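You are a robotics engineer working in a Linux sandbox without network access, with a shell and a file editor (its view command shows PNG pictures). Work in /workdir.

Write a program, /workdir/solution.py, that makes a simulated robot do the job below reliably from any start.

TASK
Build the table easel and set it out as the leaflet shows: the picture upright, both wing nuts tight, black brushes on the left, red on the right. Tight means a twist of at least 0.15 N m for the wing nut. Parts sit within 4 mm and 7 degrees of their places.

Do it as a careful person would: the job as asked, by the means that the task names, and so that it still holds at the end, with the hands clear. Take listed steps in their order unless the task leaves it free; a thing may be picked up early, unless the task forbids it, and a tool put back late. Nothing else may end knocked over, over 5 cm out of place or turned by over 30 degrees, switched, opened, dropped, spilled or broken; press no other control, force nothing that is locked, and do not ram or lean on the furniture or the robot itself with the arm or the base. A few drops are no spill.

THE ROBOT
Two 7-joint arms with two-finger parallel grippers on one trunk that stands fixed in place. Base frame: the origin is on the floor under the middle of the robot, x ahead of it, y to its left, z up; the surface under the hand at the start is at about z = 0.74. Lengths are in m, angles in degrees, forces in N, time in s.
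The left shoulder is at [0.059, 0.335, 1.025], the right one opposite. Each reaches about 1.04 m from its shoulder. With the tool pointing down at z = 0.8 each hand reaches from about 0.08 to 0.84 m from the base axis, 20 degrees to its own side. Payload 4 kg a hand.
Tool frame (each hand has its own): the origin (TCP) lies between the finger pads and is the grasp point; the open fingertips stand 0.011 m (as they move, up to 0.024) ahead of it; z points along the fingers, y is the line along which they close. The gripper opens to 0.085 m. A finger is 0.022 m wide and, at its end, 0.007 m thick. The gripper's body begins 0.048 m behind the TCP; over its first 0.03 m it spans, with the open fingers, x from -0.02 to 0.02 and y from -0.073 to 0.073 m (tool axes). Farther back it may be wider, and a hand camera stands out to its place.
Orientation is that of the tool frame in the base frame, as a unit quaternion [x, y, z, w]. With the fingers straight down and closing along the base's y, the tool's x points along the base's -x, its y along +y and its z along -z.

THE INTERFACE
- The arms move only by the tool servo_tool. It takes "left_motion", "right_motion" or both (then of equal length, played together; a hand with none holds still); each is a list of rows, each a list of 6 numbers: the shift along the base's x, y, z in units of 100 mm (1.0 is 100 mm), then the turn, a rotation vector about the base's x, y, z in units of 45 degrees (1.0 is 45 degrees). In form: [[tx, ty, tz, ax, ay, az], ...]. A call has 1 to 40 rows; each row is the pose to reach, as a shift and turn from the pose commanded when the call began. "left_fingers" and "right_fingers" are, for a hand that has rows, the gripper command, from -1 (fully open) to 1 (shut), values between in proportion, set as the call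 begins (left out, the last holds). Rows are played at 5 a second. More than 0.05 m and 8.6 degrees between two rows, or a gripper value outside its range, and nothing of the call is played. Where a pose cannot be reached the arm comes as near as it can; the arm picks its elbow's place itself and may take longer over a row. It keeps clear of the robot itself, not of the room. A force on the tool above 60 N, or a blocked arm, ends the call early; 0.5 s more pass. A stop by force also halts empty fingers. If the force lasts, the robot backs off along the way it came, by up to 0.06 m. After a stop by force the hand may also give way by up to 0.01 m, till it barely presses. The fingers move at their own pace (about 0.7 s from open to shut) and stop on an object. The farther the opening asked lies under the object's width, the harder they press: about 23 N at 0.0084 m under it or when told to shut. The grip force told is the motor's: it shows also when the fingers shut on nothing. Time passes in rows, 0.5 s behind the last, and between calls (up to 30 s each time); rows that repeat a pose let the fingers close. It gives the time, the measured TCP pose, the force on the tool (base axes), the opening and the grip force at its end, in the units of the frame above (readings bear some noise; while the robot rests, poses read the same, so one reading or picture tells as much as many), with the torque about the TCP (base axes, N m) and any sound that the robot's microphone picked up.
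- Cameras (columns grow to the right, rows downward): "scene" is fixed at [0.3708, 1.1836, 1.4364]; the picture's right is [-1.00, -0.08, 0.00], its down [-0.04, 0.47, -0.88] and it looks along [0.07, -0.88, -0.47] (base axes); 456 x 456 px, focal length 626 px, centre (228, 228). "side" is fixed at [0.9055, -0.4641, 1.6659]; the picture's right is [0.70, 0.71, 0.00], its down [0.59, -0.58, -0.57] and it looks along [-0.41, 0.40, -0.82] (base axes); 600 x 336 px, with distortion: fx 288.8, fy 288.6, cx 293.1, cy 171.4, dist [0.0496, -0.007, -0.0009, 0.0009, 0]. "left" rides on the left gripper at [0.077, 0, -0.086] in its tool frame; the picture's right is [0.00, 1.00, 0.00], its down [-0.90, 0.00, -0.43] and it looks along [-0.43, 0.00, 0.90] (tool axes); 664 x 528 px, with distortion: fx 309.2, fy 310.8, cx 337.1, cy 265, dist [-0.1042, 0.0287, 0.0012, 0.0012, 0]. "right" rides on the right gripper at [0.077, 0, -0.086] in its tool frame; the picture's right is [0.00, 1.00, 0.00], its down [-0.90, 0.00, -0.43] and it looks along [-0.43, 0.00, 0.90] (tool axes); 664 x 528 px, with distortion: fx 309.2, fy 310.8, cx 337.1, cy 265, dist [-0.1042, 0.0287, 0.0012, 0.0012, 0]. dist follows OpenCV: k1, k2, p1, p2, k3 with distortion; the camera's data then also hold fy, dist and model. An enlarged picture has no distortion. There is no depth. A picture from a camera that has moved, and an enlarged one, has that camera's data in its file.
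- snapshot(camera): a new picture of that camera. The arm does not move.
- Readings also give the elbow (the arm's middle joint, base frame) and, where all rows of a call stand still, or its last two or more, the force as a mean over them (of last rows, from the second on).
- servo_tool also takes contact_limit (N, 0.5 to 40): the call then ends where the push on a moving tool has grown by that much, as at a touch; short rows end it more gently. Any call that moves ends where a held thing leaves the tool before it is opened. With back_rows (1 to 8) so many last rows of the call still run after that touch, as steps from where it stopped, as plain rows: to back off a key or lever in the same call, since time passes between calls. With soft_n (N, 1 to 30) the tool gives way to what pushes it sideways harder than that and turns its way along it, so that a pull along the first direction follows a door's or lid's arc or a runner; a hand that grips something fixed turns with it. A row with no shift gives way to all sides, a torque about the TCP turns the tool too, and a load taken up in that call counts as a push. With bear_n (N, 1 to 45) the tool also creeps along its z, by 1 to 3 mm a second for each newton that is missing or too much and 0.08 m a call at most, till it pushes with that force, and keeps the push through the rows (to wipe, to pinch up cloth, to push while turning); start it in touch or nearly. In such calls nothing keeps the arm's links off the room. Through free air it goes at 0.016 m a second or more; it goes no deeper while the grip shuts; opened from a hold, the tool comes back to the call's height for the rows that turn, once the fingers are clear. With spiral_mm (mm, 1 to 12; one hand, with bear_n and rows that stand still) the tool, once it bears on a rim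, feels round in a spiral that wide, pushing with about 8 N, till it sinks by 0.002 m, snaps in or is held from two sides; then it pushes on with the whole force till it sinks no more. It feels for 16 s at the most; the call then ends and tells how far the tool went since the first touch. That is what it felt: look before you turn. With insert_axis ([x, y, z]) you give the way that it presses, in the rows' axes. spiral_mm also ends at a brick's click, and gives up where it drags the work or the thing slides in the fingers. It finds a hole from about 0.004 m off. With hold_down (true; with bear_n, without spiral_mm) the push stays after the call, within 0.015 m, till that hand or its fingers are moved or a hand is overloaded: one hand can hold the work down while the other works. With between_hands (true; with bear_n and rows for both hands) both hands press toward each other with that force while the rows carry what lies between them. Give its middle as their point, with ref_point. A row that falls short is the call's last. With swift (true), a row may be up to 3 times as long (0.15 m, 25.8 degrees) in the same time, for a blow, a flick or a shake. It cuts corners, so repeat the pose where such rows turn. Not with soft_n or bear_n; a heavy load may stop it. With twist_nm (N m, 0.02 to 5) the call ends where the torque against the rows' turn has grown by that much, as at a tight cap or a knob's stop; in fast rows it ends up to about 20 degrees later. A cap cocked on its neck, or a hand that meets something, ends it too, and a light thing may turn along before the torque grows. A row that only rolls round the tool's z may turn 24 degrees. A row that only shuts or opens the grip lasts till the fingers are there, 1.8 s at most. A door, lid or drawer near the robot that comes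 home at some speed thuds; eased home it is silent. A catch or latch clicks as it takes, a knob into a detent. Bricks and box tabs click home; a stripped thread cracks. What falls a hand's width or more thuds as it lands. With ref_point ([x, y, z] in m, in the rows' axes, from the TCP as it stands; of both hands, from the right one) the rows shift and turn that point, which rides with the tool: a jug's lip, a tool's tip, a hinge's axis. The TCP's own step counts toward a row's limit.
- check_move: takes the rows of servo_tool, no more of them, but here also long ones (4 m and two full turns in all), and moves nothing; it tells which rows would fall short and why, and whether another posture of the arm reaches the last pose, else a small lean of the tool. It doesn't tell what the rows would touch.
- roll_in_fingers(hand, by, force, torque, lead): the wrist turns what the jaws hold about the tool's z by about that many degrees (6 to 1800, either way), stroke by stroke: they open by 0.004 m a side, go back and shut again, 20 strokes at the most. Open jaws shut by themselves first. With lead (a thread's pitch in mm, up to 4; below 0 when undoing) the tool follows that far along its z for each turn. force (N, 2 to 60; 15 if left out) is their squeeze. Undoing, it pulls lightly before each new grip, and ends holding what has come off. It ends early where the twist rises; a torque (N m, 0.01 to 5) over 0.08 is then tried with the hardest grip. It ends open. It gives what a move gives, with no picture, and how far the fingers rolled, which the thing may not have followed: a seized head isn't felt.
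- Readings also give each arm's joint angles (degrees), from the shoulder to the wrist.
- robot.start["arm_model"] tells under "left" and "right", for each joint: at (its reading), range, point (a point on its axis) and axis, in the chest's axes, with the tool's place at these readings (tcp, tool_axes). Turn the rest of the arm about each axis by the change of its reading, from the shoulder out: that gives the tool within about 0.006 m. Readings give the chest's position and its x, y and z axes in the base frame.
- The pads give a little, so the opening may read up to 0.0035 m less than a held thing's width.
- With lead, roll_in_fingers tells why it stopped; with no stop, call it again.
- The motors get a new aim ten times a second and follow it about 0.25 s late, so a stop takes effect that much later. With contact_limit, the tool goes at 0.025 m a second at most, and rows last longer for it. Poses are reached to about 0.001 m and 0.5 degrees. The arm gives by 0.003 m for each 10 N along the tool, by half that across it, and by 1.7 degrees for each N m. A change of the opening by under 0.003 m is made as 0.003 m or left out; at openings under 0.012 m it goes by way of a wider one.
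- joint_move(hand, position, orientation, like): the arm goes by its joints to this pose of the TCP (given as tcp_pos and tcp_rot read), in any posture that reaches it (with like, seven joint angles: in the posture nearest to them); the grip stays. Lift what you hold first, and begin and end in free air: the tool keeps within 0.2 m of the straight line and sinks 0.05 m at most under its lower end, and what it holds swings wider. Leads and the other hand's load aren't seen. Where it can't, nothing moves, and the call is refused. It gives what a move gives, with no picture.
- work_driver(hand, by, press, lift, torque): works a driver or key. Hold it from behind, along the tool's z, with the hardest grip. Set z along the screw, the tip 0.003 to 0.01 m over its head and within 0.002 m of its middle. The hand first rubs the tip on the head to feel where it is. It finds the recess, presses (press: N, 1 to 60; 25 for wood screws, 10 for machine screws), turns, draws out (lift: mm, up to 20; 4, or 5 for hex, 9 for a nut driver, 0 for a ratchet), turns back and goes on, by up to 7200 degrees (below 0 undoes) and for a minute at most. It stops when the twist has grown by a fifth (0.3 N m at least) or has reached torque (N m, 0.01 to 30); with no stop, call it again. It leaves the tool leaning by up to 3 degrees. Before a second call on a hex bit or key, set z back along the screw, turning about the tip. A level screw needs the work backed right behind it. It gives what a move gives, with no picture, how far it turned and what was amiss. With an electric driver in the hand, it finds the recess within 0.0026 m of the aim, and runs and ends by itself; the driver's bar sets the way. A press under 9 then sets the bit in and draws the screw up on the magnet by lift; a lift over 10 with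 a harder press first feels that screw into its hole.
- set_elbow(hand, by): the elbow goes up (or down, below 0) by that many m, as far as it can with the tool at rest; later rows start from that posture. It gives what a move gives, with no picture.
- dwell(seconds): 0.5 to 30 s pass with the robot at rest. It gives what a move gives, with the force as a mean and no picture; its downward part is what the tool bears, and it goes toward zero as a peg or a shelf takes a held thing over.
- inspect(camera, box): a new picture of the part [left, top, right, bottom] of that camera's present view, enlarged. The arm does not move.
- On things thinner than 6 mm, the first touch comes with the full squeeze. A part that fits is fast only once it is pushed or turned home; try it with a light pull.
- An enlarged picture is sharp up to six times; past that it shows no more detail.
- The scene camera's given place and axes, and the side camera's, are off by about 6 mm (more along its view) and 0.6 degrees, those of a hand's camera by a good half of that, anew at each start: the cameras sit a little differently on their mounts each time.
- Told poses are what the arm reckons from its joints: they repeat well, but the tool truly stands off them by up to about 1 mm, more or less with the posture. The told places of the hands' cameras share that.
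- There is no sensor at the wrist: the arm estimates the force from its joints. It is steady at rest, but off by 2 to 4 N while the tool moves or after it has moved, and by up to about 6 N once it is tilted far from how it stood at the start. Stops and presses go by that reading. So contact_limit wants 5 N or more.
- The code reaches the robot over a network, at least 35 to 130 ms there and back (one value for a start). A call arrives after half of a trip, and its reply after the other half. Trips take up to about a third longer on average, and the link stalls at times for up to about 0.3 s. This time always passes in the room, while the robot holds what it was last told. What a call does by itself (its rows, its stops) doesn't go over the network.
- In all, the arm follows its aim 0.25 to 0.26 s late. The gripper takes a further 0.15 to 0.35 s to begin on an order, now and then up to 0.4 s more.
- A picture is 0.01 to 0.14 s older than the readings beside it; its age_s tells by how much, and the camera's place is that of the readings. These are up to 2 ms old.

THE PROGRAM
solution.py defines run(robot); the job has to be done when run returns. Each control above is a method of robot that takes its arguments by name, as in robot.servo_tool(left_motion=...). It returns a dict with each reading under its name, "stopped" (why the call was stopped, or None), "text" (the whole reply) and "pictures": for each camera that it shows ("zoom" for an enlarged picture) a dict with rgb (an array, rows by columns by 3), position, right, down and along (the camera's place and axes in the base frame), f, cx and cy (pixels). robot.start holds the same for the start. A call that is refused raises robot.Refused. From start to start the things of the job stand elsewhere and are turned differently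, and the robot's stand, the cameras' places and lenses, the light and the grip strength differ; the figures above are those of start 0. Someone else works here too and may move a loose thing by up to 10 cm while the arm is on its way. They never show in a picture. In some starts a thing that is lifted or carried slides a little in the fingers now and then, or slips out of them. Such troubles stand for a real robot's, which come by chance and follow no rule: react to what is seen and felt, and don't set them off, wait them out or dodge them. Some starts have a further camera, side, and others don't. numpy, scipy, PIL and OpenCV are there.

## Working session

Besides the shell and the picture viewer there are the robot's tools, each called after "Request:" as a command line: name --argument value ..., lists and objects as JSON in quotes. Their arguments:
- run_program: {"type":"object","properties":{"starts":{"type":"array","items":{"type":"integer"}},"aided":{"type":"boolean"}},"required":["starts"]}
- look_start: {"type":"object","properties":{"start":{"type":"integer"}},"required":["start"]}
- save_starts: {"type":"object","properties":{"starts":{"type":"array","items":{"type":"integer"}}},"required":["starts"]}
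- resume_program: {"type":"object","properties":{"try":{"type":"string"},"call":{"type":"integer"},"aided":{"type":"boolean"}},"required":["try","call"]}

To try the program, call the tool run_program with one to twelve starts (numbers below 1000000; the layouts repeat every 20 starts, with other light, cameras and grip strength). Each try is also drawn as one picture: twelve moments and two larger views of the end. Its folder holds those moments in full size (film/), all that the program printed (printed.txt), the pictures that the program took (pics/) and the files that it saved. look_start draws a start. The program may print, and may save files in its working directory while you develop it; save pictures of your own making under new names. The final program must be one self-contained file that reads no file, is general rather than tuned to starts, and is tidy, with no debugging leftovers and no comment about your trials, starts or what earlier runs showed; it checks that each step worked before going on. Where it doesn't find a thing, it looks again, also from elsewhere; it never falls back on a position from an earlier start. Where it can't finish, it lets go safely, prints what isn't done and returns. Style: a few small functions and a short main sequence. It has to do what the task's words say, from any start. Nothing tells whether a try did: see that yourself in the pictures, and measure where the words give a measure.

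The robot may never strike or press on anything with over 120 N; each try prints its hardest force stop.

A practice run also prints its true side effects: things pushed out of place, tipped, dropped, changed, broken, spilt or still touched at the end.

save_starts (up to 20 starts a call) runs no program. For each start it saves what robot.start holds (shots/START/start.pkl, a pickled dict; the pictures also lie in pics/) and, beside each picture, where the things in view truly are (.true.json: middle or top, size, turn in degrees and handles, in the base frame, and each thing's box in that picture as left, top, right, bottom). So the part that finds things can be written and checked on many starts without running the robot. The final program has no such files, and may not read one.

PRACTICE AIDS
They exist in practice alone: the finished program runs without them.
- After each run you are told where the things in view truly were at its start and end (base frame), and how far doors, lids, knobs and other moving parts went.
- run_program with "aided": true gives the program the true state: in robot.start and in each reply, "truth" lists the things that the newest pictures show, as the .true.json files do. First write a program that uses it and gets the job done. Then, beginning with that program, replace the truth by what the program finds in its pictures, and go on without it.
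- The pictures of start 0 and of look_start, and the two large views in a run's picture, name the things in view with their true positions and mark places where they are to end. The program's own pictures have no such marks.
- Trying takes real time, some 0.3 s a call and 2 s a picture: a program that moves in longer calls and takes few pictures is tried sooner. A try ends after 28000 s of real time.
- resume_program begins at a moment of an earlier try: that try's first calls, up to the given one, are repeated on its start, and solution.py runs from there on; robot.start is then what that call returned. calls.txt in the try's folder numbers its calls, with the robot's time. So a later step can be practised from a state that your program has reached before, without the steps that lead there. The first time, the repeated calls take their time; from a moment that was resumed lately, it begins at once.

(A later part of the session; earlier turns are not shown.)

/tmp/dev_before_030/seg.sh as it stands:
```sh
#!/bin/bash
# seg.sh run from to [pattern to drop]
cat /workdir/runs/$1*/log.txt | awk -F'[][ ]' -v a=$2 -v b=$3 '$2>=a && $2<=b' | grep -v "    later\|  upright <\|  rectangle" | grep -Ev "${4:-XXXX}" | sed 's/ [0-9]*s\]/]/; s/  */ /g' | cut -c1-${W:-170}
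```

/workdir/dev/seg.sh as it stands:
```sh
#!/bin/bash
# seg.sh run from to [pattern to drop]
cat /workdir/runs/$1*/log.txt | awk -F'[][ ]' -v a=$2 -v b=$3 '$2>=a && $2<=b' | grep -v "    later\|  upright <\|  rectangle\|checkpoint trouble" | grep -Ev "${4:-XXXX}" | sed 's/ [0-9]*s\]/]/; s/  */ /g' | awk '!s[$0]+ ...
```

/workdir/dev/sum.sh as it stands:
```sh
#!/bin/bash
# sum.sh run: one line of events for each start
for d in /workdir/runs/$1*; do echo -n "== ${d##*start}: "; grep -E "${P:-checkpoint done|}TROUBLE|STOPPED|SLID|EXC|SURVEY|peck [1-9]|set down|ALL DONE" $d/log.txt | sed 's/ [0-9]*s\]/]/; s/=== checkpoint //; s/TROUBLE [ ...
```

Request:
run_program --starts '[80,81,82,83,84,85,86,87,89,90,96,97]'

```text
start 80: the program ran to its end; ended at 1974 s after 1135 calls; force stops 0; side effects: none; picture: runs/036_start80/film.png
truly, at the start (base frame, m): easel base middle [0.531, 0.049, 0.77], turned -86.0 degrees; easel upright middle [0.656, 0.425, 0.859], turned -89.0 degrees; ledge peg middle [0.484, -0.165, 0.761], turned -90.0 degrees; steel washer middle [0.48, -0.265, 0.756], turned -90.0 degrees; blue water pot middle [0.358, -0.309, 0.761], turned 43.0 degrees; easel upright middle [0.657, 0.305, 0.859], turned -89.0 degrees; ledge peg middle [0.484, -0.215, 0.761], turned -90.0 degrees; steel washer middle [0.48, -0.315, 0.756], turned -90.0 degrees; blue water pot middle [0.731, -0.359, 0.761], turned 106.0 degrees; easel ledge middle [0.549, 0.364, 0.757], turned -89.0 degrees; painted landscape block middle [0.604, 0.364, 0.798], turned -89.0 degrees; easel clamp bar middle [0.484, 0.363, 0.758], turned -89.0 degrees; easel head rail middle [0.421, 0.362, 0.758], turned -89.0 degrees; four well china palette middle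 [0.541, -0.24, 0.754], turned -90.0 degrees; black mop paintbrush middle [0.658, -0.165, 0.83], turned -90.0 degrees; black mop paintbrush middle [0.658, -0.265, 0.83], turned -90.0 degrees
truly, at the end (base frame, m): easel base middle [0.54, 0.052, 0.77], turned -89.0 degrees; easel upright middle [0.616, -0.006, 0.875], turned -89.0 degrees; ledge peg middle [0.596, 0.113, 0.815], turned -98.0 degrees; steel washer middle [0.638, -0.006, 0.976], turned -118.0 degrees; blue water pot middle [0.358, -0.309, 0.761], turned 43.0 degrees; easel upright middle [0.613, 0.113, 0.875], turned -89.0 degrees; ledge peg middle [0.599, -0.007, 0.815], turned -94.0 degrees; steel washer middle [0.636, 0.113, 0.976], turned -118.0 degrees; blue water pot middle [0.731, -0.359, 0.761], turned 106.0 degrees; easel ledge middle [0.599, 0.053, 0.833], turned -89.0 degrees; painted landscape block middle [0.603, 0.053, 0.891], turned -89.0 degrees; easel clamp bar middle [0.623, 0.054, 0.944], turned -89.0 degrees; easel head rail middle [0.636, 0.054, 0.97], turned -89.0 degrees; four well china palette middle [0.604, -0.225, 0.754], turned -90.0 degrees; black mop paintbrush middle [0.658, -0.165, 0.83], turned -90.0 degrees; black mop paintbrush middle [0.658, -0.265, 0.83], turned -90.0 degrees
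Stopped: the palette is not where it was ['palette']
[1135 1974s] real 3.38e+03 cpu 405

start 81: the program ran to its end; ended at 1938 s after 1214 calls; force stops 0; side effects: none; picture: runs/036_start81/film.png
truly, at the start (base frame, m): easel base middle [0.499, 0.053, 0.77], turned -84.0 degrees; easel upright middle [0.585, 0.43, 0.859], turned -86.0 degrees; ledge peg middle [0.438, -0.167, 0.761], turned -91.0 degrees; steel washer middle [0.433, -0.267, 0.756], turned -91.0 degrees; blue water pot middle [0.492, -0.468, 0.761], turned 73.0 degrees; easel upright middle [0.593, 0.31, 0.859], turned -86.0 degrees; ledge peg middle [0.438, -0.217, 0.761], turned -91.0 degrees; steel washer middle [0.433, -0.317, 0.756], turned -91.0 degrees; blue water pot middle [0.687, -0.4, 0.761], turned -116.0 degrees; easel ledge middle [0.481, 0.362, 0.757], turned -86.0 degrees; painted landscape block middle [0.536, 0.366, 0.798], turned -86.0 degrees; easel clamp bar middle [0.771, 0.382, 0.747], turned 99.0 degrees; easel head rail middle [0.353, 0.353, 0.758], turned -86.0 degrees; four well china palette middle [0.495, -0.242, 0.754], turned -91.0 degrees; black mop paintbrush middle [0.612, -0.168, 0.83], turned -91.0 degrees; black mop paintbrush middle [0.611, -0.268, 0.83], turned -91.0 degrees
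truly, at the end (base frame, m): easel base middle [0.501, 0.052, 0.77], turned -83.0 degrees; easel upright middle [0.582, 0.002, 0.875], turned -84.0 degrees; steel washer middle [0.603, 0.004, 0.976], turned -118.0 degrees; blue water pot middle [0.452, -0.066, 0.781], turned 64.0 degrees; easel upright middle [0.568, 0.12, 0.875], turned -84.0 degrees; ledge peg middle [0.565, -0.001, 0.815], turned -89.0 degrees; steel washer middle [0.59, 0.123, 0.976], turned -113.0 degrees; blue water pot middle [0.427, 0.156, 0.781], turned -109.0 degrees; easel ledge middle [0.559, 0.059, 0.833], turned -83.0 degrees; painted landscape block middle [0.563, 0.059, 0.891], turned -83.0 degrees; easel clamp bar middle [0.583, 0.062, 0.944], turned -83.0 degrees; easel head rail middle [0.596, 0.063, 0.97], turned -83.0 degrees; four well china palette middle [0.437, 0.045, 0.768], turned -83.0 degrees; black mop paintbrush middle [0.557, 0.188, 0.844], turned -84.0 degrees; black mop paintbrush middle [0.503, 0.182, 0.844], turned -53.0 degrees; red sable paintbrush middle [0.587, -0.067, 0.84], turned -23.0 degrees
all done
[1214 1938s] real 3.07e+03 cpu 201

start 82: the program ran to its end; ended at 2455 s after 1547 calls; force stops 0; side effects: none; picture: runs/036_start82/film.png
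truly, at the start (base frame, m): easel base middle [0.61, -0.09, 0.77], turned -89.0 degrees; easel upright middle [0.695, 0.259, 0.859], turned -91.0 degrees; ledge peg middle [0.534, -0.315, 0.761], turned -90.0 degrees; steel washer middle [0.53, -0.415, 0.756], turned -90.0 degrees; blue water pot middle [0.794, -0.44, 0.761], turned 78.0 degrees; easel upright middle [0.693, 0.139, 0.859], turned -91.0 degrees; ledge peg middle [0.534, -0.365, 0.761], turned -90.0 degrees; steel washer middle [0.53, -0.465, 0.756], turned -90.0 degrees; blue water pot middle [0.412, -0.382, 0.761], turned -49.0 degrees; easel ledge middle [0.586, 0.201, 0.757], turned -91.0 degrees; painted landscape block middle [0.641, 0.2, 0.798], turned -91.0 degrees; easel clamp bar middle [0.521, 0.202, 0.758], turned -91.0 degrees; easel head rail middle [0.458, 0.203, 0.758], turned -91.0 degrees; four well china palette middle [0.591, -0.39, 0.754], turned -90.0 degrees; black mop paintbrush middle [0.708, -0.315, 0.83], turned -90.0 degrees; black mop paintbrush middle [0.708, -0.415, 0.83], turned -90.0 degrees
truly, at the end (base frame, m): easel base middle [0.62, -0.079, 0.77], turned -83.0 degrees; easel upright middle [0.702, -0.13, 0.875], turned -83.0 degrees; ledge peg middle [0.685, -0.132, 0.815], turned -94.0 degrees; steel washer middle [0.723, -0.127, 0.976], turned -22.0 degrees; blue water pot middle [0.794, -0.44, 0.761], turned 78.0 degrees; easel upright middle [0.687, -0.011, 0.875], turned -83.0 degrees; ledge peg middle [0.67, -0.013, 0.815], turned -93.0 degrees; steel washer middle [0.709, -0.008, 0.976], turned 0.0 degrees; blue water pot middle [0.412, -0.382, 0.761], turned -49.0 degrees; easel ledge middle [0.679, -0.073, 0.834], turned -83.0 degrees; painted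 landscape block middle [0.682, -0.072, 0.891], turned -83.0 degrees; easel clamp bar middle [0.702, -0.069, 0.944], turned -83.0 degrees; easel head rail middle [0.714, -0.067, 0.97], turned -84.0 degrees; four well china palette middle [0.591, -0.39, 0.754], turned -90.0 degrees; black mop paintbrush middle [0.708, -0.315, 0.83], turned -90.0 degrees; black mop paintbrush middle [0.708, -0.415, 0.83], turned -90.0 degrees
Stopped: there is no room for the hand ['nut']
The right hand: there is no room for the hand.
The right hand: there is no room for the hand.
The right hand: there is no room for the hand.
[1530 2455s] real 3.64e+03 cpu 244

start 83: the program ran to its end; ended at 461 s after 250 calls; force stops 0; side effects: none; picture: runs/036_start83/film.png
truly, at the start (base frame, m): easel base middle [0.477, -0.024, 0.77], turned -89.0 degrees; easel upright middle [0.556, 0.352, 0.859], turned -88.0 degrees; ledge peg middle [0.373, -0.301, 0.761], turned -85.0 degrees; steel washer middle [0.378, -0.401, 0.756], turned -85.0 degrees; blue water pot middle [0.646, -0.299, 0.761], turned 161.0 degrees; easel upright middle [0.56, 0.232, 0.859], turned -88.0 degrees; ledge peg middle [0.378, -0.351, 0.761], turned -85.0 degrees; steel washer middle [0.383, -0.451, 0.756], turned -85.0 degrees; blue water pot middle [0.279, -0.163, 0.761], turned -103.0 degrees; easel ledge middle [0.45, 0.289, 0.757], turned -88.0 degrees; painted landscape block middle [0.505, 0.291, 0.798], turned -88.0 degrees; easel clamp bar middle [0.385, 0.287, 0.758], turned -88.0 degrees; easel head rail middle [0.322, 0.285, 0.758], turned -88.0 degrees; four well china palette middle [0.437, -0.371, 0.754], turned -85.0 degrees; black mop paintbrush middle [0.547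, -0.286, 0.83], turned -85.0 degrees; black mop paintbrush middle [0.556, -0.385, 0.83], turned -85.0 degrees
truly, at the end (base frame, m): easel base middle [0.48, -0.022, 0.77], turned -90.0 degrees; easel upright middle [0.555, 0.038, 0.875], turned -90.0 degrees; ledge peg middle [0.373, -0.301, 0.761], turned -85.0 degrees; steel washer middle [0.378, -0.401, 0.756], turned -85.0 degrees; blue water pot middle [0.646, -0.299, 0.761], turned 161.0 degrees; easel upright middle [0.554, -0.083, 0.875], turned -90.0 degrees; ledge peg middle [0.538, 0.038, 0.816], turned -77.0 degrees; steel washer middle [0.383, -0.451, 0.756], turned -85.0 degrees; blue water pot middle [0.279, -0.163, 0.761], turned -103.0 degrees; easel ledge middle [0.45, 0.289, 0.757], turned -88.0 degrees; painted landscape block middle [0.505, 0.291, 0.798], turned -88.0 degrees; easel clamp bar middle [0.385, 0.287, 0.758], turned -88.0 degrees; easel head rail middle [0.322, 0.285, 0.758], turned -88.0 degrees; four well china palette middle [0.437, -0.371, 0.754], turned -85.0 degrees; black mop paintbrush middle [0.547, -0.286, 0.83], turned -85.0 degrees; black mop paintbrush middle [0.556, -0.385, 0.83], turned -85.0 degrees
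Stopped: there is no room for the hand ['peg']
The right hand: there is no room for the hand.
The right hand: there is no room for the hand.
The right hand: there is no room for the hand.
[250 461s] real 1.89e+03 cpu 549

start 84: the program ran to its end; ended at 2065 s after 1257 calls; force stops 0; side effects: none; picture: runs/036_start84/film.png
truly, at the start (base frame, m): easel base middle [0.505, -0.09, 0.77], turned -90.0 degrees; easel upright middle [0.601, 0.254, 0.859], turned -92.0 degrees; ledge peg middle [0.43, -0.335, 0.761], turned -89.0 degrees; steel washer middle [0.428, -0.435, 0.756], turned -89.0 degrees; blue water pot middle [0.676, -0.208, 0.761], turned -85.0 degrees; easel upright middle [0.597, 0.134, 0.859], turned -92.0 degrees; ledge peg middle [0.431, -0.385, 0.761], turned -89.0 degrees; steel washer middle [0.429, -0.485, 0.756], turned -89.0 degrees; blue water pot middle [0.352, -0.19, 0.761], turned -117.0 degrees; easel ledge middle [0.491, 0.197, 0.757], turned -92.0 degrees; painted landscape block middle [0.546, 0.195, 0.798], turned -92.0 degrees; easel clamp bar middle [0.426, 0.199, 0.758], turned -92.0 degrees; easel head rail middle [0.363, 0.2, 0.758], turned -92.0 degrees; four well china palette middle [0.489, -0.409, 0.754], turned -89.0 degrees; black mop paintbrush middle [0.604, -0.332, 0.83], turned -89.0 degrees; black mop paintbrush middle [0.606, -0.432, 0.83], turned -89.0 degrees
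truly, at the end (base frame, m): easel base middle [0.514, -0.092, 0.77], turned -89.0 degrees; easel upright middle [0.591, -0.15, 0.875], turned -89.0 degrees; ledge peg middle [0.573, -0.151, 0.815], turned -89.0 degrees; steel washer middle [0.613, -0.15, 0.976], turned -98.0 degrees; blue water pot middle [0.455, -0.205, 0.781], turned -100.0 degrees; easel upright middle [0.588, -0.03, 0.875], turned -89.0 degrees; ledge peg middle [0.57, -0.031, 0.815], turned -78.0 degrees; steel washer middle [0.61, -0.03, 0.976], turned -97.0 degrees; blue water pot middle [0.449, 0.019, 0.781], turned -131.0 degrees; easel ledge middle [0.574, -0.091, 0.833], turned -89.0 degrees; painted landscape block middle [0.577, -0.091, 0.891], turned -89.0 degrees; easel clamp bar middle [0.597, -0.09, 0.944], turned -89.0 degrees; easel head rail middle [0.61, -0.091, 0.97], turned -89.0 degrees; four well china palette middle [0.45, -0.093, 0.768], turned -89.0 degrees; black mop paintbrush middle [0.583, 0.038, 0.844], turned -88.0 degrees; black mop paintbrush middle [0.529, 0.037, 0.844], turned -59.0 degrees
all done
[1256 2065s] real 3.88e+03 cpu 337

start 85: the program ran to its end; ended at 2890 s after 1607 calls; force stops 0; side effects: none; picture: runs/036_start85/film.png
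truly, at the start (base frame, m): easel base middle [0.461, -0.004, 0.77], turned -91.0 degrees; easel upright middle [0.563, 0.368, 0.859], turned -87.0 degrees; ledge peg middle [0.384, -0.215, 0.761], turned -90.0 degrees; steel washer middle [0.38, -0.315, 0.756], turned -90.0 degrees; blue water pot middle [0.628, -0.307, 0.761], turned 36.0 degrees; easel upright middle [0.569, 0.248, 0.859], turned -87.0 degrees; ledge peg middle [0.384, -0.265, 0.761], turned -90.0 degrees; steel washer middle [0.38, -0.365, 0.756], turned -90.0 degrees; blue water pot middle [0.477, -0.543, 0.761], turned 23.0 degrees; easel ledge middle [0.458, 0.302, 0.757], turned -87.0 degrees; painted landscape block middle [0.513, 0.305, 0.798], turned -87.0 degrees; easel clamp bar middle [0.733, 0.119, 0.747], turned 57.0 degrees; easel head rail middle [0.331, 0.295, 0.758], turned -87.0 degrees; four well china palette middle [0.441, -0.29, 0.754], turned -90.0 degrees; black mop paintbrush middle [0.558, -0.215, 0.83], turned -90.0 degrees; black mop paintbrush middle [0.558, -0.315, 0.83], turned -90.0 degrees
truly, at the end (base frame, m): easel base middle [0.465, -0.005, 0.77], turned -91.0 degrees; easel upright middle [0.54, 0.054, 0.875], turned -91.0 degrees; ledge peg middle [0.523, 0.055, 0.815], turned -91.0 degrees; steel washer middle [0.561, -0.065, 0.976], turned -114.0 degrees; blue water pot middle [0.402, -0.115, 0.781], turned 36.0 degrees; easel upright middle [0.539, -0.065, 0.875], turned -91.0 degrees; ledge peg middle [0.522, -0.065, 0.815], turned -101.0 degrees; steel washer middle [0.563, 0.054, 0.976], turned -91.0 degrees; blue water pot middle [0.405, 0.108, 0.781], turned 39.0 degrees; easel ledge middle [0.524, -0.006, 0.833], turned -91.0 degrees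; painted landscape block middle [0.528, -0.007, 0.891], turned -91.0 degrees; easel clamp bar middle [0.548, -0.006, 0.944], turned -91.0 degrees; easel head rail middle [0.561, -0.006, 0.97], turned -91.0 degrees; four well china palette middle [0.401, -0.004, 0.768], turned -91.0 degrees; black mop paintbrush middle [0.538, 0.122, 0.844], turned -90.0 degrees; black mop paintbrush middle [0.484, 0.123, 0.844], turned 2.0 degrees
all done
[1607 2890s] real 5.54e+03 cpu 675

start 86: the program ran to its end; ended at 3774 s after 2074 calls; force stops 0; side effects: none; picture: runs/036_start86/film.png
truly, at the start (base frame, m): easel base middle [0.515, -0.038, 0.77], turned -82.0 degrees; easel upright middle [0.595, 0.343, 0.859], turned -90.0 degrees; ledge peg middle [0.434, -0.265, 0.761], turned -90.0 degrees; steel washer middle [0.43, -0.365, 0.756], turned -90.0 degrees; blue water pot middle [0.504, -0.518, 0.761], turned 138.0 degrees; easel upright middle [0.595, 0.223, 0.859], turned -90.0 degrees; ledge peg middle [0.434, -0.315, 0.761], turned -90.0 degrees; steel washer middle [0.43, -0.415, 0.756], turned -90.0 degrees; blue water pot middle [0.692, -0.444, 0.761], turned -175.0 degrees; easel ledge middle [0.487, 0.283, 0.757], turned -90.0 degrees; painted landscape block middle [0.542, 0.283, 0.798], turned -90.0 degrees; easel clamp bar middle [0.647, 0.289, 0.752], turned -95.0 degrees; easel head rail middle [0.359, 0.284, 0.758], turned -90.0 degrees; four well china palette middle [0.491, -0.34, 0.754], turned -90.0 degrees; black mop paintbrush middle [0.608, -0.265, 0.83], turned -90.0 degrees; black mop paintbrush middle [0.608, -0.365, 0.83], turned -90.0 degrees
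truly, at the end (base frame, m): easel base middle [0.525, -0.038, 0.77], turned -81.0 degrees; easel upright middle [0.608, -0.086, 0.875], turned -81.0 degrees; ledge peg middle [0.573, 0.029, 0.815], turned -81.0 degrees; steel washer middle [0.43, -0.365, 0.756], turned -90.0 degrees; blue water pot middle [0.504, -0.518, 0.761], turned 138.0 degrees; easel upright middle [0.59, 0.032, 0.875], turned -81.0 degrees; ledge peg middle [0.591, -0.089, 0.815], turned -91.0 degrees; steel washer middle [0.43, -0.415, 0.756], turned -90.0 degrees; blue water pot middle [0.692, -0.444, 0.761], turned -175.0 degrees; easel ledge middle [0.583, -0.03, 0.833], turned -81.0 degrees; painted landscape block middle [0.587, -0.029, 0.891], turned -81.0 degrees; easel clamp bar middle [0.646, 0.289, 0.752], turned -95.0 degrees; easel head rail middle [0.359, 0.284, 0.758], turned -90.0 degrees; four well china palette middle [0.491, -0.34, 0.754], turned -90.0 degrees; black mop paintbrush middle [0.608, -0.265, 0.83], turned -90.0 degrees; black mop paintbrush middle [0.608, -0.365, 0.83], turned -90.0 degrees
Stopped: the clamp bar was not found ['clamp bar']
[2074 3774s] real 4.84e+03 cpu 793

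start 87: the program ran to its end; ended at 2429 s after 1416 calls; force stops 0; side effects: none; picture: runs/036_start87/film.png
truly, at the start (base frame, m): easel base middle [0.487, -0.046, 0.77], turned -87.0 degrees; easel upright middle [0.608, 0.313, 0.859], turned -88.0 degrees; ledge peg middle [0.437, -0.272, 0.761], turned -90.0 degrees; steel washer middle [0.433, -0.372, 0.756], turned -90.0 degrees; blue water pot middle [0.782, 0.01, 0.761], turned 91.0 degrees; easel upright middle [0.613, 0.193, 0.859], turned -88.0 degrees; ledge peg middle [0.437, -0.322, 0.761], turned -90.0 degrees; steel washer middle [0.432, -0.422, 0.756], turned -90.0 degrees; blue water pot middle [0.659, -0.116, 0.761], turned 170.0 degrees; easel ledge middle [0.503, 0.249, 0.757], turned -88.0 degrees; painted landscape block middle [0.558, 0.251, 0.798], turned -88.0 degrees; easel clamp bar middle [0.438, 0.246, 0.758], turned -88.0 degrees; easel head rail middle [0.375, 0.243, 0.758], turned -88.0 degrees; four well china palette middle [0.494, -0.348, 0.754], turned -90.0 degrees; black mop paintbrush middle [0.611, -0.274, 0.83], turned -90.0 degrees; black mop paintbrush middle [0.611, -0.374, 0.83], turned -90.0 degrees
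truly, at the end (base frame, m): easel base middle [0.489, -0.046, 0.77], turned -87.0 degrees; easel upright middle [0.566, -0.102, 0.875], turned -87.0 degrees; ledge peg middle [0.543, 0.016, 0.815], turned -87.0 degrees; steel washer middle [0.588, -0.102, 0.976], turned -122.0 degrees; blue water pot middle [0.432, -0.161, 0.781], turned 64.0 degrees; easel upright middle [0.56, 0.017, 0.875], turned -87.0 degrees; ledge peg middle [0.549, -0.103, 0.815], turned -98.0 degrees; steel washer middle [0.583, 0.019, 0.976], turned -97.0 degrees; blue water pot middle [0.422, 0.062, 0.781], turned 172.0 degrees; easel ledge middle [0.548, -0.044, 0.833], turned -87.0 degrees; painted landscape block middle [0.551, -0.045, 0.891], turned -87.0 degrees; easel clamp bar middle [0.571, -0.042, 0.944], turned -87.0 degrees; easel head rail middle [0.584, -0.042, 0.97], turned -88.0 degrees; four well china palette middle [0.425, -0.05, 0.768], turned -87.0 degrees; black mop paintbrush middle [0.554, 0.084, 0.844], turned -101.0 degrees; black mop paintbrush middle [0.501, 0.082, 0.844], turned -87.0 degrees
Stopped: the picture has shifted under the clamp bar ['picture']
[1416 2429s] real 4.25e+03 cpu 471

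start 89: the program ran to its end; ended at 4958 s after 2701 calls; force stops 0; side effects: te nut1 on the floor; picture: runs/036_start89/film.png
truly, at the start (base frame, m): easel base middle [0.604, 0.015, 0.77], turned -95.0 degrees; easel upright middle [0.705, 0.39, 0.859], turned -89.0 degrees; ledge peg middle [0.534, -0.215, 0.761], turned -90.0 degrees; steel washer middle [0.53, -0.315, 0.756], turned -90.0 degrees; blue water pot middle [0.438, -0.079, 0.761], turned -130.0 degrees; easel upright middle [0.706, 0.27, 0.859], turned -89.0 degrees; ledge peg middle [0.534, -0.265, 0.761], turned -90.0 degrees; steel washer middle [0.53, -0.365, 0.756], turned -90.0 degrees; blue water pot middle [0.654, -0.495, 0.761], turned -88.0 degrees; easel ledge middle [0.598, 0.329, 0.757], turned -89.0 degrees; painted landscape block middle [0.653, 0.329, 0.798], turned -89.0 degrees; easel clamp bar middle [0.533, 0.328, 0.758], turned -89.0 degrees; easel head rail middle [0.47, 0.327, 0.758], turned -89.0 degrees; four well china palette middle [0.591, -0.29, 0.754], turned -90.0 degrees; black mop paintbrush middle [0.708, -0.215, 0.83], turned -90.0 degrees; black mop paintbrush middle [0.708, -0.315, 0.83], turned -90.0 degrees
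truly, at the end (base frame, m): easel base middle [0.608, 0.013, 0.77], turned -94.0 degrees; easel upright middle [0.678, -0.052, 0.875], turned -94.0 degrees; ledge peg middle [0.669, 0.069, 0.815], turned -100.0 degrees; blue water pot middle [0.438, -0.079, 0.761], turned -130.0 degrees; easel upright middle [0.686, 0.068, 0.875], turned -94.0 degrees; ledge peg middle [0.661, -0.051, 0.815], turned -100.0 degrees; blue water pot middle [0.654, -0.495, 0.761], turned -88.0 degrees; easel ledge middle [0.667, 0.009, 0.834], turned -94.0 degrees; painted landscape block middle [0.67, 0.009, 0.891], turned -94.0 degrees; easel clamp bar middle [0.69, 0.007, 0.944], turned -94.0 degrees; easel head rail middle [0.703, 0.007, 0.97], turned -94.0 degrees; four well china palette middle [0.595, -0.29, 0.754], turned -90.0 degrees; black mop paintbrush middle [0.712, -0.215, 0.83], turned -90.0 degrees; black mop paintbrush middle [0.712, -0.315, 0.83], turned -90.0 degrees; red sable paintbrush middle [0.712, -0.265, 0.826], turned -90.0 degrees; red sable paintbrush middle [0.712, -0.365, 0.826], turned -90.0 degrees
[2701 4958s] EXC 2610, in call < 948, in follow < 1035, in drive < 1125, in travel_to_easiest < 1140, in go_and_look < 1360, in examine RuntimeError: dev guard
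[2701 4958s] real 6.6e+03 cpu 1.08e+03

start 90: the program ran to its end; ended at 2071 s after 1295 calls; force stops 0; side effects: none; picture: runs/036_start90/film.png
truly, at the start (base frame, m): easel base middle [0.531, 0.027, 0.77], turned -89.0 degrees; easel upright middle [0.631, 0.402, 0.859], turned -85.0 degrees; ledge peg middle [0.483, -0.203, 0.761], turned -90.0 degrees; steel washer middle [0.479, -0.303, 0.756], turned -90.0 degrees; blue water pot middle [0.377, -0.097, 0.761], turned -141.0 degrees; easel upright middle [0.641, 0.282, 0.859], turned -85.0 degrees; ledge peg middle [0.483, -0.253, 0.761], turned -90.0 degrees; steel washer middle [0.479, -0.353, 0.756], turned -90.0 degrees; blue water pot middle [0.744, -0.298, 0.761], turned 77.0 degrees; easel ledge middle [0.528, 0.333, 0.757], turned -85.0 degrees; painted landscape block middle [0.583, 0.338, 0.798], turned -85.0 degrees; easel clamp bar middle [0.464, 0.328, 0.758], turned -85.0 degrees; easel head rail middle [0.401, 0.323, 0.758], turned -85.0 degrees; four well china palette middle [0.54, -0.278, 0.754], turned -90.0 degrees; black mop paintbrush middle [0.657, -0.204, 0.83], turned -90.0 degrees; black mop paintbrush middle [0.657, -0.304, 0.83], turned -90.0 degrees
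truly, at the end (base frame, m): easel base middle [0.534, 0.026, 0.77], turned -88.0 degrees; easel upright middle [0.607, 0.088, 0.875], turned -89.0 degrees; ledge peg middle [0.59, 0.087, 0.815], turned -98.0 degrees; steel washer middle [0.632, -0.031, 0.976], turned -113.0 degrees; blue water pot middle [0.469, 0.136, 0.781], turned -176.0 degrees; easel upright middle [0.61, -0.032, 0.875], turned -89.0 degrees; ledge peg middle [0.593, -0.033, 0.815], turned -94.0 degrees; steel washer middle [0.629, 0.089, 0.976], turned -97.0 degrees; blue water pot middle [0.475, -0.088, 0.781], turned 64.0 degrees; easel ledge middle [0.593, 0.027, 0.833], turned -88.0 degrees; painted landscape block middle [0.597, 0.029, 0.891], turned -88.0 degrees; easel clamp bar middle [0.617, 0.028, 0.944], turned -88.0 degrees; easel head rail middle [0.63, 0.029, 0.97], turned -88.0 degrees; four well china palette middle [0.47, 0.024, 0.768], turned -89.0 degrees; black mop paintbrush middle [0.602, 0.155, 0.844], turned -88.0 degrees; black mop paintbrush middle [0.549, 0.155, 0.844], turned -59.0 degrees
all done
[1295 2071s] real 3.97e+03 cpu 348

start 96: the program ran to its end; ended at 2660 s after 1166 calls; force stops 0; side effects: none; picture: runs/036_start96/film.png
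truly, at the start (base frame, m): easel base middle [0.404, -0.036, 0.77], turned -83.0 degrees; easel upright middle [0.508, 0.32, 0.859], turned -90.0 degrees; ledge peg middle [0.334, -0.265, 0.761], turned -90.0 degrees; steel washer middle [0.33, -0.365, 0.756], turned -90.0 degrees; blue water pot middle [0.553, -0.504, 0.761], turned 86.0 degrees; easel upright middle [0.508, 0.2, 0.859], turned -90.0 degrees; ledge peg middle [0.334, -0.315, 0.761], turned -90.0 degrees; steel washer middle [0.33, -0.415, 0.756], turned -90.0 degrees; blue water pot middle [0.283, -0.361, 0.767], turned -100.0 degrees; easel ledge middle [0.4, 0.26, 0.757], turned -90.0 degrees; painted landscape block middle [0.455, 0.26, 0.798], turned -90.0 degrees; easel clamp bar middle [0.335, 0.26, 0.758], turned -90.0 degrees; easel head rail middle [0.272, 0.26, 0.758], turned -90.0 degrees; four well china palette middle [0.391, -0.34, 0.754], turned -90.0 degrees; black mop paintbrush middle [0.508, -0.265, 0.83], turned -90.0 degrees; black mop paintbrush middle [0.508, -0.365, 0.83], turned -90.0 degrees
truly, at the end (base frame, m): easel base middle [0.404, -0.035, 0.77], turned -83.0 degrees; easel upright middle [0.486, -0.086, 0.875], turned -83.0 degrees; ledge peg middle [0.454, 0.032, 0.815], turned -83.0 degrees; steel washer middle [0.508, -0.083, 0.976], turned -151.0 degrees; blue water pot middle [0.553, -0.504, 0.761], turned 86.0 degrees; easel upright middle [0.471, 0.033, 0.875], turned -84.0 degrees; ledge peg middle [0.469, -0.087, 0.815], turned -79.0 degrees; steel washer middle [0.492, 0.036, 0.976], turned -104.0 degrees; blue water pot middle [0.283, -0.361, 0.767], turned -100.0 degrees; easel ledge middle [0.463, -0.028, 0.833], turned -83.0 degrees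; painted landscape block middle [0.466, -0.029, 0.891], turned -83.0 degrees; easel clamp bar middle [0.486, -0.025, 0.944], turned -83.0 degrees; easel head rail middle [0.499, -0.023, 0.97], turned -82.0 degrees; four well china palette middle [0.391, -0.339, 0.754], turned -90.0 degrees; black mop paintbrush middle [0.504, -0.26, 0.83], turned -90.0 degrees; black mop paintbrush middle [0.508, -0.364, 0.83], turned -90.0 degrees
[1166 2660s] EXC 2610, in call < 948, in follow < 983, in fingers < 1967, in take < 2469, in set_aside < 2483, in move_part RuntimeError: dev guard
[1166 2660s] real 9.11e+03 cpu 5.12e+03

start 97: the program ran to its end; ended at 3912 s after 2180 calls; force stops 0; side effects: none; picture: runs/036_start97/film.png
truly, at the start (base frame, m): easel base middle [0.575, 0.006, 0.77], turned -90.0 degrees; easel upright middle [0.691, 0.365, 0.859], turned -88.0 degrees; ledge peg middle [0.534, -0.215, 0.761], turned -90.0 degrees; steel washer middle [0.53, -0.315, 0.756], turned -90.0 degrees; blue water pot middle [0.75, -0.1, 0.761], turned -166.0 degrees; easel upright middle [0.695, 0.245, 0.859], turned -88.0 degrees; ledge peg middle [0.534, -0.265, 0.761], turned -90.0 degrees; steel washer middle [0.53, -0.365, 0.756], turned -90.0 degrees; blue water pot middle [0.786, -0.334, 0.761], turned -146.0 degrees; easel ledge middle [0.585, 0.302, 0.757], turned -88.0 degrees; painted landscape block middle [0.64, 0.304, 0.798], turned -88.0 degrees; easel clamp bar middle [0.926, 0.293, 0.747], turned -74.0 degrees; easel head rail middle [0.457, 0.299, 0.758], turned -88.0 degrees; four well china palette middle [0.591, -0.29, 0.754], turned -90.0 degrees; black mop paintbrush middle [0.708, -0.215, 0.83], turned -90.0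 degrees; black mop paintbrush middle [0.708, -0.315, 0.83], turned -90.0 degrees
truly, at the end (base frame, m): easel base middle [0.584, 0.009, 0.77], turned -85.0 degrees; easel upright middle [0.663, -0.044, 0.875], turned -85.0 degrees; ledge peg middle [0.646, -0.045, 0.815], turned -92.0 degrees; steel washer middle [0.686, -0.041, 0.977], turned -126.0 degrees; blue water pot middle [0.75, -0.1, 0.761], turned -166.0 degrees; easel upright middle [0.654, 0.076, 0.875], turned -85.0 degrees; ledge peg middle [0.637, 0.074, 0.815], turned -95.0 degrees; steel washer middle [0.676, 0.079, 0.976], turned -98.0 degrees; blue water pot middle [0.786, -0.334, 0.761], turned -146.0 degrees; easel ledge middle [0.643, 0.015, 0.834], turned -85.0 degrees; painted landscape block middle [0.647, 0.015, 0.891], turned -85.0 degrees; easel clamp bar middle [0.667, 0.018, 0.944], turned -85.0 degrees; easel head rail middle [0.68, 0.02, 0.971], turned -85.0 degrees; four well china palette middle [0.591, -0.29, 0.754], turned -90.0 degrees; black mop paintbrush middle [0.708, -0.215, 0.83], turned -90.0 degrees; black mop paintbrush middle [0.708, -0.315, 0.83], turned -90.0 degrees
Stopped: the nut was not found ['nut']
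[2177 3912s] real 5.8e+03 cpu 906
```

```bash
cd /workdir; W=1100 bash dev/sum.sh 036 | sed 's/[0-9]* done [a-z]*\( bar\| rail\)\?\(x[0-9]\)\?; //g'; wc -l /tmp/drop1.txt; pgrep -f droptest
```

```text
== 80: 133 peck; 171 peckx2; 558 set down nut; 789 set down nut; 792 T nut LOST; 826 set down nut; 1045 T palette LOSTx23; 1134 STOPPED the palette LOST

== 81: 543 set down nut; 775 set down nut; 1210 ALL DONE

== 82: 152 peck; 191 peckx2; 254 SLID; 637 T row 3 steps farther than a row can; nothing moved; 748 T row 8 steps farther than a row can; nothing moved; 803 T row 9 steps farther than a row can; nothing movedx9; 1127 T row 3 steps farther than a row can; nothing movedx2; 1217 T nut is not where it should be; 1268 T row 9 steps farther than a row can; nothing movedx2; 1334 T row 3 steps farther than a row can; nothing movedx2; 1433 set down nut; 1464 peckx2; 1473 SLID; 1482 peck; 1488 T there is no room for the handx43; 1530 STOPPED there is no room for the hand

== 83: 120 peck; 244 T there is no room for the handx45; 244 STOPPED there is no room for the hand

== 84: 528 T nut LOST; 557 set down nutx2; 795 set down nut; 1141 T it found no way there; nothing moved; 1255 ALL DONE

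== 85: 561 T nut LOST; 580 set down nut; 589 T nut LOSTx2; 610 SLIDx2; 614 T arm cannot reach there; 629 set down nut; 637 T fingers met something on the way to the nut; 649 SLID; 657 set down nut; 660 T nut LOSTx2; 734 set down nut; 948 set down nut; 961 T fingers met something on the way to the nut; 978 SLID; 1006 peckx14; 1139 SLID; 1149 peck; 1606 ALL DONE

== 86: 144 peckx5; 222 peck; 820 T clamp bar was not foundx2; 1342 T clamp bar LOSTx4; 2073 T clamp bar was not found; 2073 STOPPED the clamp bar was not found

== 87: 159 peck; 423 SLID; 543 T nut LOST; 568 set down nut; 784 set down nut; 787 T nut LOST; 841 set down nut; 844 T nut LOSTx2; 1415 STOPPED the picture has shifted under the clamp bar

== 89: 433 T head rail LOST; 560 T nut LOSTx2; 602 set down nut; 619 T nut LOST; 1111 T nut was not found; 1120 T nut LOSTx2; 1212 set down nut; 1223 T nut LOST; 1272 peckx3; 1958 T nut was not foundx2; 2701 EXC 2610, in call < 948, in follow < 1035, in drive < 1125, in travel_to_easiest < 1140, in go_and_look < 1360, in examine RuntimeError: dev guard

== 90: 114 peck; 152 peck; 183 SLID; 395 SLID; 504 T nut LOST; 531 SLID; 537 set down nutx2; 811 set down nut; 1049 T pot LOST; 1294 ALL DONE

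== 96: 570 set down nut; 801 set down nut; 808 T fingers met something on the way to the nutx6; 880 T nut LOST; 901 SLIDx2; 939 T nut LOST; 978 T fingers met something on the way to the nut; 986 T nut LOST; 996 T fingers met something on the way to the nutx21; 1166 EXC 2610, in call < 948, in follow < 983, in fingers < 1967, in take < 2469, in set_aside < 2483, in move_part RuntimeError: dev guard

== 97: 274 SLID; 391 T clamp bar LOST; 526 T nut LOST; 550 set down nut; 559 T nut LOST; 706 T row 8 steps farther than a row can; nothing moved; 793 T row 9 steps farther than a row can; nothing moved; 819 T row 7 steps farther than a row can; nothing moved; 872 T nut is not where it should be; 923 SLID; 936 set down nut; 945 T nut LOST; 1326 T nut was not foundx3; 2173 STOPPED the nut was not found

124 /tmp/drop1.txt
3291
```

```bash
cd /workdir; bash dev/seg.sh 036_start80 1036 1065; grep -n "packed palette\|^.*small tray" runs/036_start80/log.txt | head -3
```

```text
[1037] === checkpoint done nut
[1037] plan palette 1.16 1 right <0.0 -0.0 24.4|127.3 127.3 -0.0> <0.0 0.0 0.0|0.0 0.0 0.0>
[1045] group palette 1 inf <0.0 0.0 0.0|0.0 0.0 0.0> 0
[1045] TROUBLE palette the palette is not where it was
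[1048] group palette 1 inf <0.0 0.0 0.0|0.0 0.0 0.0> 0
[1061] recognise palette <604.9 -255.0 747.0|-3.0 -0.7 -0.4> [1. 0.88] [1. 1.] -2.12
[1061] plan palette inf 0
[1061] plan push 15.7 right 0 <604.1 -341.6 772.9|-100.4 101.2 41.6> <605.1 -225.0 747.0|-3.0 -0.7 -0.4>
[1064] creep 0.297 None [ 0.1 -1.3 1.4]
18:[62 113s] small tray <540.8 -238.6 740.0|0.0 -0.0 0.2> 0.879
23:[62 113s] packed palette <-0.3 -0.1 0.1|0.0 -0.2 0.0> 0.744
```

```bash
cd /workdir; grep -v " ok " /tmp/drop1.txt | cut -c1-230; awk '{for(i=1;i<=NF;i++) if($i=="cpu" && $(i+1)>100) print}' /tmp/drop1.txt | grep " ok " | cut -c1-200
```

```text
8 L14 clamp bar rest 2 w 0.0 <395.3 437.7 778.0|2.5 -90.0 2.5> FAIL the clamp bar could not be brought to its seat cpu 119 cla l15.5 cla l15.0 cla l15.0 cla l15.0 cla l15.0 cla l15.0 cla l15.0 cla l15.0 cla l15.0 cla l15.0 []
12 L12 ledge rest 2 w 1.0 <386.5 -109.3 782.4|-5.2 -89.9 -5.2> FAIL the ledge could not be brought to its seat cpu 270 led r15.8 led r14.7 led r14.7 led r14.7 led r14.7 led r14.7 led r14.7 led r14.7 led r14.7 led r14.7 []
15 L18 pot rest 1 w 0.5 <551.0 -144.6 780.4|-41.1 83.0 41.1> FAIL the pot is not where it was cpu 12 PUSH PUSH PUSH PUSH PUSH ['the pot is not where it was', 'the pot is not where it was']
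16 L10 nut rest 1 w 1.0 <645.1 118.3 747.0|-20.9 87.7 -8.8> FAIL there is no clear way for the arm cpu 796 nut l18.7 nut l6.1 nut l1.7 ['there is no clear way for the ', 'there is no clear way for the ']
17 L14 brush rest 0 w 0.0 <489.2 -313.1 750.1|30.2 80.5 118.3> FAIL the brush is not where it was cpu 74 PUSH PUSH PUSH PUSH PUSH ['the brush is not where it was', 'the brush is not where it was']
18 L17 head rail rest 1 w 0.0 <472.7 262.3 763.6|-15.2 89.2 17.0> FAIL the head rail could not be brought to its seat cpu 527 hea l15.0 hea l14.1 hea l14.1 hea l14.1 hea l14.1 hea l14.1 hea l14.1 hea l14.1 hea l14.1 hea l14.1 []
19 L11 head rail rest 1 w 0.0 <386.3 258.7 765.4|-38.7 83.7 37.8> FAIL the head rail could not be brought to its seat cpu 760 hea l15.0 hea l14.5 hea l14.5 hea l14.5 hea l14.5 hea l14.5 hea l14.5 hea l14.5 hea l14.5 hea l14.5 []
20 L17 picture rest 1 w 0.0 <629.9 320.6 778.5|6.1 89.8 -6.1> FAIL the picture is not where it was cpu 35 PUSH PUSH PUSH PUSH PUSH ['the picture is not where it wa', 'the picture is not where it wa']
24 L7 clamp bar rest 1 w 0.5 <462.9 97.0 782.4|2.0 90.0 -2.0> FAIL the clamp bar could not be brought to its seat cpu 554 cla l15.4 cla l14.3 cla l14.2 cla l14.2 cla l14.2 cla l14.2 cla l14.2 cla l14.2 cla l14.2 cla l14.2 []
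30 L2 ledge rest 2 w 0.5 <608.3 99.5 778.5|-4.9 -89.9 3.2> FAIL the ledge could not be brought to its seat cpu 106 led l17.1 led l15.0 led l14.8 led l14.9 led l14.9 led l14.9 led l14.9 led l14.9 led l14.9 led l14.9 []
32 L17 peg rest 0 w 1.0 <640.0 -9.9 802.0|-0.0 -0.0 -123.0> FAIL the peg is not where it was cpu 9 PUSH PUSH PUSH PUSH PUSH ['the peg is not where it was', 'the peg is not where it was']
35 L2 clamp bar rest 1 w 1.0 <719.1 -66.5 764.0|0.7 90.0 -0.7> FAIL the clamp bar is not where it was cpu 57 PUSH PUSH PUSH PUSH PUSH ['the clamp bar is not where it ', 'the clamp bar is not where it ']
36 L7 peg rest 0 w 0.0 <428.3 -325.6 753.0|0.0 0.0 -86.0> FAIL the peg is not where it was cpu 16 PUSH PUSH PUSH PUSH PUSH ['the peg is not where it was', 'the peg is not where it was']
44 L13 peg rest 1 w 1.0 <464.9 0.3 811.0|-78.3 -63.0 -78.3> FAIL the peg is not where it was cpu 8 PUSH PUSH PUSH PUSH PUSH ['the peg is not where it was', 'the peg is not where it was']
48 L2 head rail rest 1 w 0.0 <459.3 247.7 764.9|15.1 89.3 -18.5> FAIL the head rail could not be brought to its seat cpu 612 hea l15.0 hea l14.2 hea l14.2 hea l14.3 hea l14.3 hea l14.3 hea l14.3 hea l14.3 hea l14.3 hea l14.3 []
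49 L0 clamp bar rest 2 w 1.0 <653.1 32.5 764.0|3.0 -90.0 3.0> FAIL the clamp bar is not where it was cpu 50 PUSH PUSH PUSH PUSH PUSH ['the clamp bar is not where it ', 'the clamp bar is not where it ']
51 L7 brush rest 0 w 1.0 <497.6 -117.7 827.9|96.4 78.1 47.1> FAIL the brush is not where it was cpu 14 PUSH PUSH PUSH PUSH PUSH ['the brush is not where it was', 'the brush is not where it was']
54 L6 ledge rest 3 w 0.0 <409.9 273.9 773.5|7.0 170.9 -0.6> FAIL the ledge could not be brought to its seat cpu 222 led l19.3 led l17.2 led l16.9 led l16.9 led l16.9 led l16.9 led l16.9 led l16.9 led l16.9 led l16.9 []
55 L19 brush rest 0 w 0.5 <533.3 -206.3 766.2|3.7 133.4 117.6> FAIL the brush is not where it was cpu 55 PUSH PUSH PUSH PUSH PUSH ['the brush is not where it was', 'the brush is not where it was']
57 L1 palette rest 1 w 1.0 <473.9 85.4 781.4|-5.0 89.9 5.0> FAIL the palette is not where it was cpu 14 PUSH PUSH PUSH PUSH PUSH ['the palette is not where it wa', 'the palette is not where it wa']
58 L10 picture rest 2 w 0.0 <693.7 322.1 778.5|-5.2 -89.9 -5.2> FAIL the picture is not where it was cpu 24 PUSH PUSH PUSH PUSH PUSH ['the picture is not where it wa', 'the picture is not where it wa']
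61 L8 head rail rest 1 w 0.5 <406.3 236.1 778.7|19.2 88.3 -16.2> FAIL the head rail could not be brought to its seat cpu 378 hea l15.1 hea l14.1 hea l14.1 hea l14.1 hea l14.1 hea l14.1 hea l14.1 hea l14.1 hea l14.1 hea l14.1 []
63 L9 nut rest 0 w 1.0 <744.2 72.8 740.0|0.0 0.0 178.1> FAIL the nut is not where it was cpu 95 PUSH PUSH PUSH PUSH PUSH ['the nut is not where it was', 'the nut is not where it was']
67 L15 head rail rest 1 w 0.0 <235.4 317.4 765.0|23.4 87.8 -23.4> FAIL the head rail could not be brought to its seat cpu 320 hea l15.8 hea l14.5 hea l14.1 hea l14.2 hea l14.2 hea l14.2 hea l14.2 hea l14.2 hea l14.2 hea l14.2 []
71 L19 ledge rest 2 w 0.0 <398.4 267.0 770.0|11.2 -89.5 11.2> FAIL the ledge could not be brought to its seat cpu 111 led l19.1 led l15.2 led l14.8 led l14.9 led l14.9 led l14.9 led l14.9 led l14.9 led l14.9 led l14.9 []
72 L19 brush rest 0 w 0.5 <546.1 22.6 746.4|70.1 -10.3 -14.5> FAIL the brush is not where it was cpu 43 PUSH PUSH PUSH PUSH PUSH ['the brush is not where it was', 'the brush is not where it was']
74 L3 brush rest 0 w 0.0 <576.9 -298.8 782.5|89.5 -10.7 -10.7> FAIL the brush is not where it was cpu 11 PUSH PUSH PUSH PUSH PUSH ['the brush is not where it was', 'the brush is not where it was']
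78 L14 head rail rest 1 w 0.0 <300.9 401.6 764.9|10.2 89.5 -6.9> FAIL the head rail could not be brought to its seat cpu 303 hea l15.3 hea l14.4 hea l14.2 hea l14.2 hea l14.2 hea l14.2 hea l14.2 hea l14.2 hea l14.2 hea l14.2 []
83 L14 clamp bar rest 3 w 0.0 <386.7 413.4 768.2|-15.7 179.3 0.0> FAIL the clamp bar could not be brought to its seat cpu 222 cla l17.5 cla l16.5 cla l16.6 cla l16.6 cla l16.6 cla l16.6 cla l16.6 cla l16.6 cla l16.6 cla l16.6 []
88 L10 peg rest 1 w 1.0 <552.5 -18.8 774.4|34.4 -85.1 34.4> FAIL the peg is not where it was cpu 11 PUSH PUSH PUSH PUSH PUSH ['the peg is not where it was', 'the peg is not where it was']
90 L13 head rail rest 1 w 0.0 <251.8 268.0 765.0|-1.7 90.0 1.7> FAIL the head rail could not be brought to its seat cpu 282 hea l16.6 hea l14.5 hea l14.1 hea l14.1 hea l14.1 hea l14.1 hea l14.1 hea l14.1 hea l14.1 hea l14.1 []
92 L8 nut rest 0 w 1.0 <594.1 67.1 740.0|0.0 0.0 165.6> FAIL there is no room for the hand cpu 57 nut l9.3 ['there is no room for the hand', 'there is no room for the hand']
94 L0 ledge rest 2 w 1.0 <686.1 49.3 764.0|-7.4 -89.8 -7.4> FAIL the ledge could not be brought to its seat cpu 91 led l17.7 led l15.9 led l15.8 led l15.8 led l15.8 led l15.8 led l15.8 led l15.8 led l15.8 led l15.8 []
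97 L2 palette rest 1 w 0.0 <570.6 -417.0 769.0|14.4 89.2 -14.4> FAIL the palette could not be brought to its seat cpu 348 pal r15.2 pal r13.9 pal r14.0 pal r14.0 pal r14.0 pal r14.0 pal r14.0 pal r14.0 pal r14.0 pal r14.0 []
98 L6 brush rest 0 w 0.5 <555.6 -263.1 761.1|51.0 100.0 90.9> FAIL the brush is not where it was cpu 17 PUSH PUSH PUSH PUSH PUSH ['the brush is not where it was', 'the brush is not where it was']
102 L8 peg rest 0 w 0.0 <385.0 -132.5 753.0|0.0 0.0 129.3> FAIL the peg is not where it was cpu 5 PUSH PUSH PUSH PUSH PUSH ['the peg is not where it was', 'the peg is not where it was']
103 L11 picture rest 2 w 0.0 <667.4 285.7 778.5|5.0 -89.9 5.0> FAIL the picture is not where it was cpu 17 PUSH PUSH PUSH PUSH PUSH ['the picture is not where it wa', 'the picture is not where it wa']
105 L5 palette rest 1 w 1.0 <384.9 -35.7 785.4|6.7 90.0 -13.3> FAIL the palette could not be brought to its seat cpu 301 pal r15.3 pal r14.0 pal r13.9 pal r14.1 pal r14.3 pal r14.0 pal r13.9 pal r14.1 pal r14.3 pal r14.0 []
107 L2 palette rest 1 w 1.0 <537.1 -41.6 786.8|-4.9 90.2 13.9> FAIL the palette could not be brought to its seat cpu 341 pal l15.2 pal l13.9 pal l13.9 pal l13.9 pal l13.9 pal l13.9 pal l13.9 pal l13.9 pal l13.9 pal l13.9 []
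111 L9 peg rest 0 w 0.5 <570.9 -97.1 765.4|-0.0 -0.0 -126.8> FAIL the peg is not where it was cpu 8 PUSH PUSH PUSH PUSH PUSH ['the peg is not where it was', 'the peg is not where it was']
112 L3 peg rest 1 w 0.5 <421.4 -126.9 774.4|14.0 -89.2 14.0> FAIL the peg is not where it was cpu 5 PUSH PUSH PUSH PUSH PUSH ['the peg is not where it was', 'the peg is not where it was']
126 L6 upright rest 1 w 0.0 <692.6 146.9 750.4|57.5 -74.8 -83.5> FAIL the upright is not where it was cpu 28 PUSH PUSH PUSH PUSH PUSH ['the upright is not where it wa', 'the upright is not where it wa']
128 L14 palette rest 1 w 0.5 <415.3 -72.4 775.5|10.9 89.3 -0.1> FAIL the palette could not be brought to its seat cpu 359 pal r15.3 pal r14.3 pal r14.2 pal r14.2 pal r14.2 pal r14.2 pal r14.2 pal r14.2 pal r14.2 pal r14.2 []
7 L18 nut rest 3 w 0.5 <545.7 -324.1 757.4|48.8 116.2 -25.9> ok cpu 392 nut r17.7 nut r9.6 nut r2.8 fork r16 []
11 L2 peg rest 1 w 0.5 <614.5 -173.7 774.4|99.4 -43.4 99.4> ok cpu 155 peg r12.3 peg r5.5 peg l6.1 hold right2.4-6 []
59 L15 nut rest 3 w 0.5 <463.3 -310.5 757.4|-61.4 111.5 32.7> ok cpu 153 nut r22.0 nut r12.2 nut r5.8 nut r1.4 fork r0 fork r0 []
```

```bash
cd /workdir; pkill -f droptest; bash dev/seg.sh 036_start83 195 250 | head -60
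```

```text
[196] aside [ 16.35 10.36 -18.58]
[198] held peg <-0.3 0.0 0.0|-0.0 0.1 -0.1> 0.923
[199] group base 3 inf <-1.5 -1.8 0.9|0.0 0.0 0.2> 0.763
[199] group base 3 0.085 <0.1 0.1 -0.2|0.0 0.0 -0.1> 0.946
[201] lined <-1.4 -1.9 -0.6|-0.2 0.1 0.3>
[204] peck 0
[211] shove 0.253 8.54 [-0.09 0.04 -0.44] [ 0.04 -1.75 0.03]
[213] held peg <-0.1 0.0 0.1|-0.0 -0.2 -0.1> 0.896
[233] shove -0.117 25.2 [-0.55 -0.76 -2.72] [-1.52 -0.53 -7.38]
[240] unloaded 3.05 <-0.0 5.3 230.3|141.9 -82.2 32.3>
[244] group base 4 inf <2.0 1.4 0.2|-0.0 -0.0 -0.7> 0.611
[244] group base 4 inf <0.6 0.4 -0.0|0.0 0.1 -0.6> 0.778
[244] seated peg <0.2 0.2 0.1|0.0 0.0 0.1> 0.975
[244] === checkpoint done peg
[244] plan peg 7.49 22 left <-25.0 6.4 17.5|-5.8 153.9 -27.1> <0.0 0.0 0.0|-15.0 0.0 0.0>
[244] TROUBLE peg there is no room for the hand
[244] STOPPED there is no room for the hand
[250] real 1.89e+03 cpu 549
```

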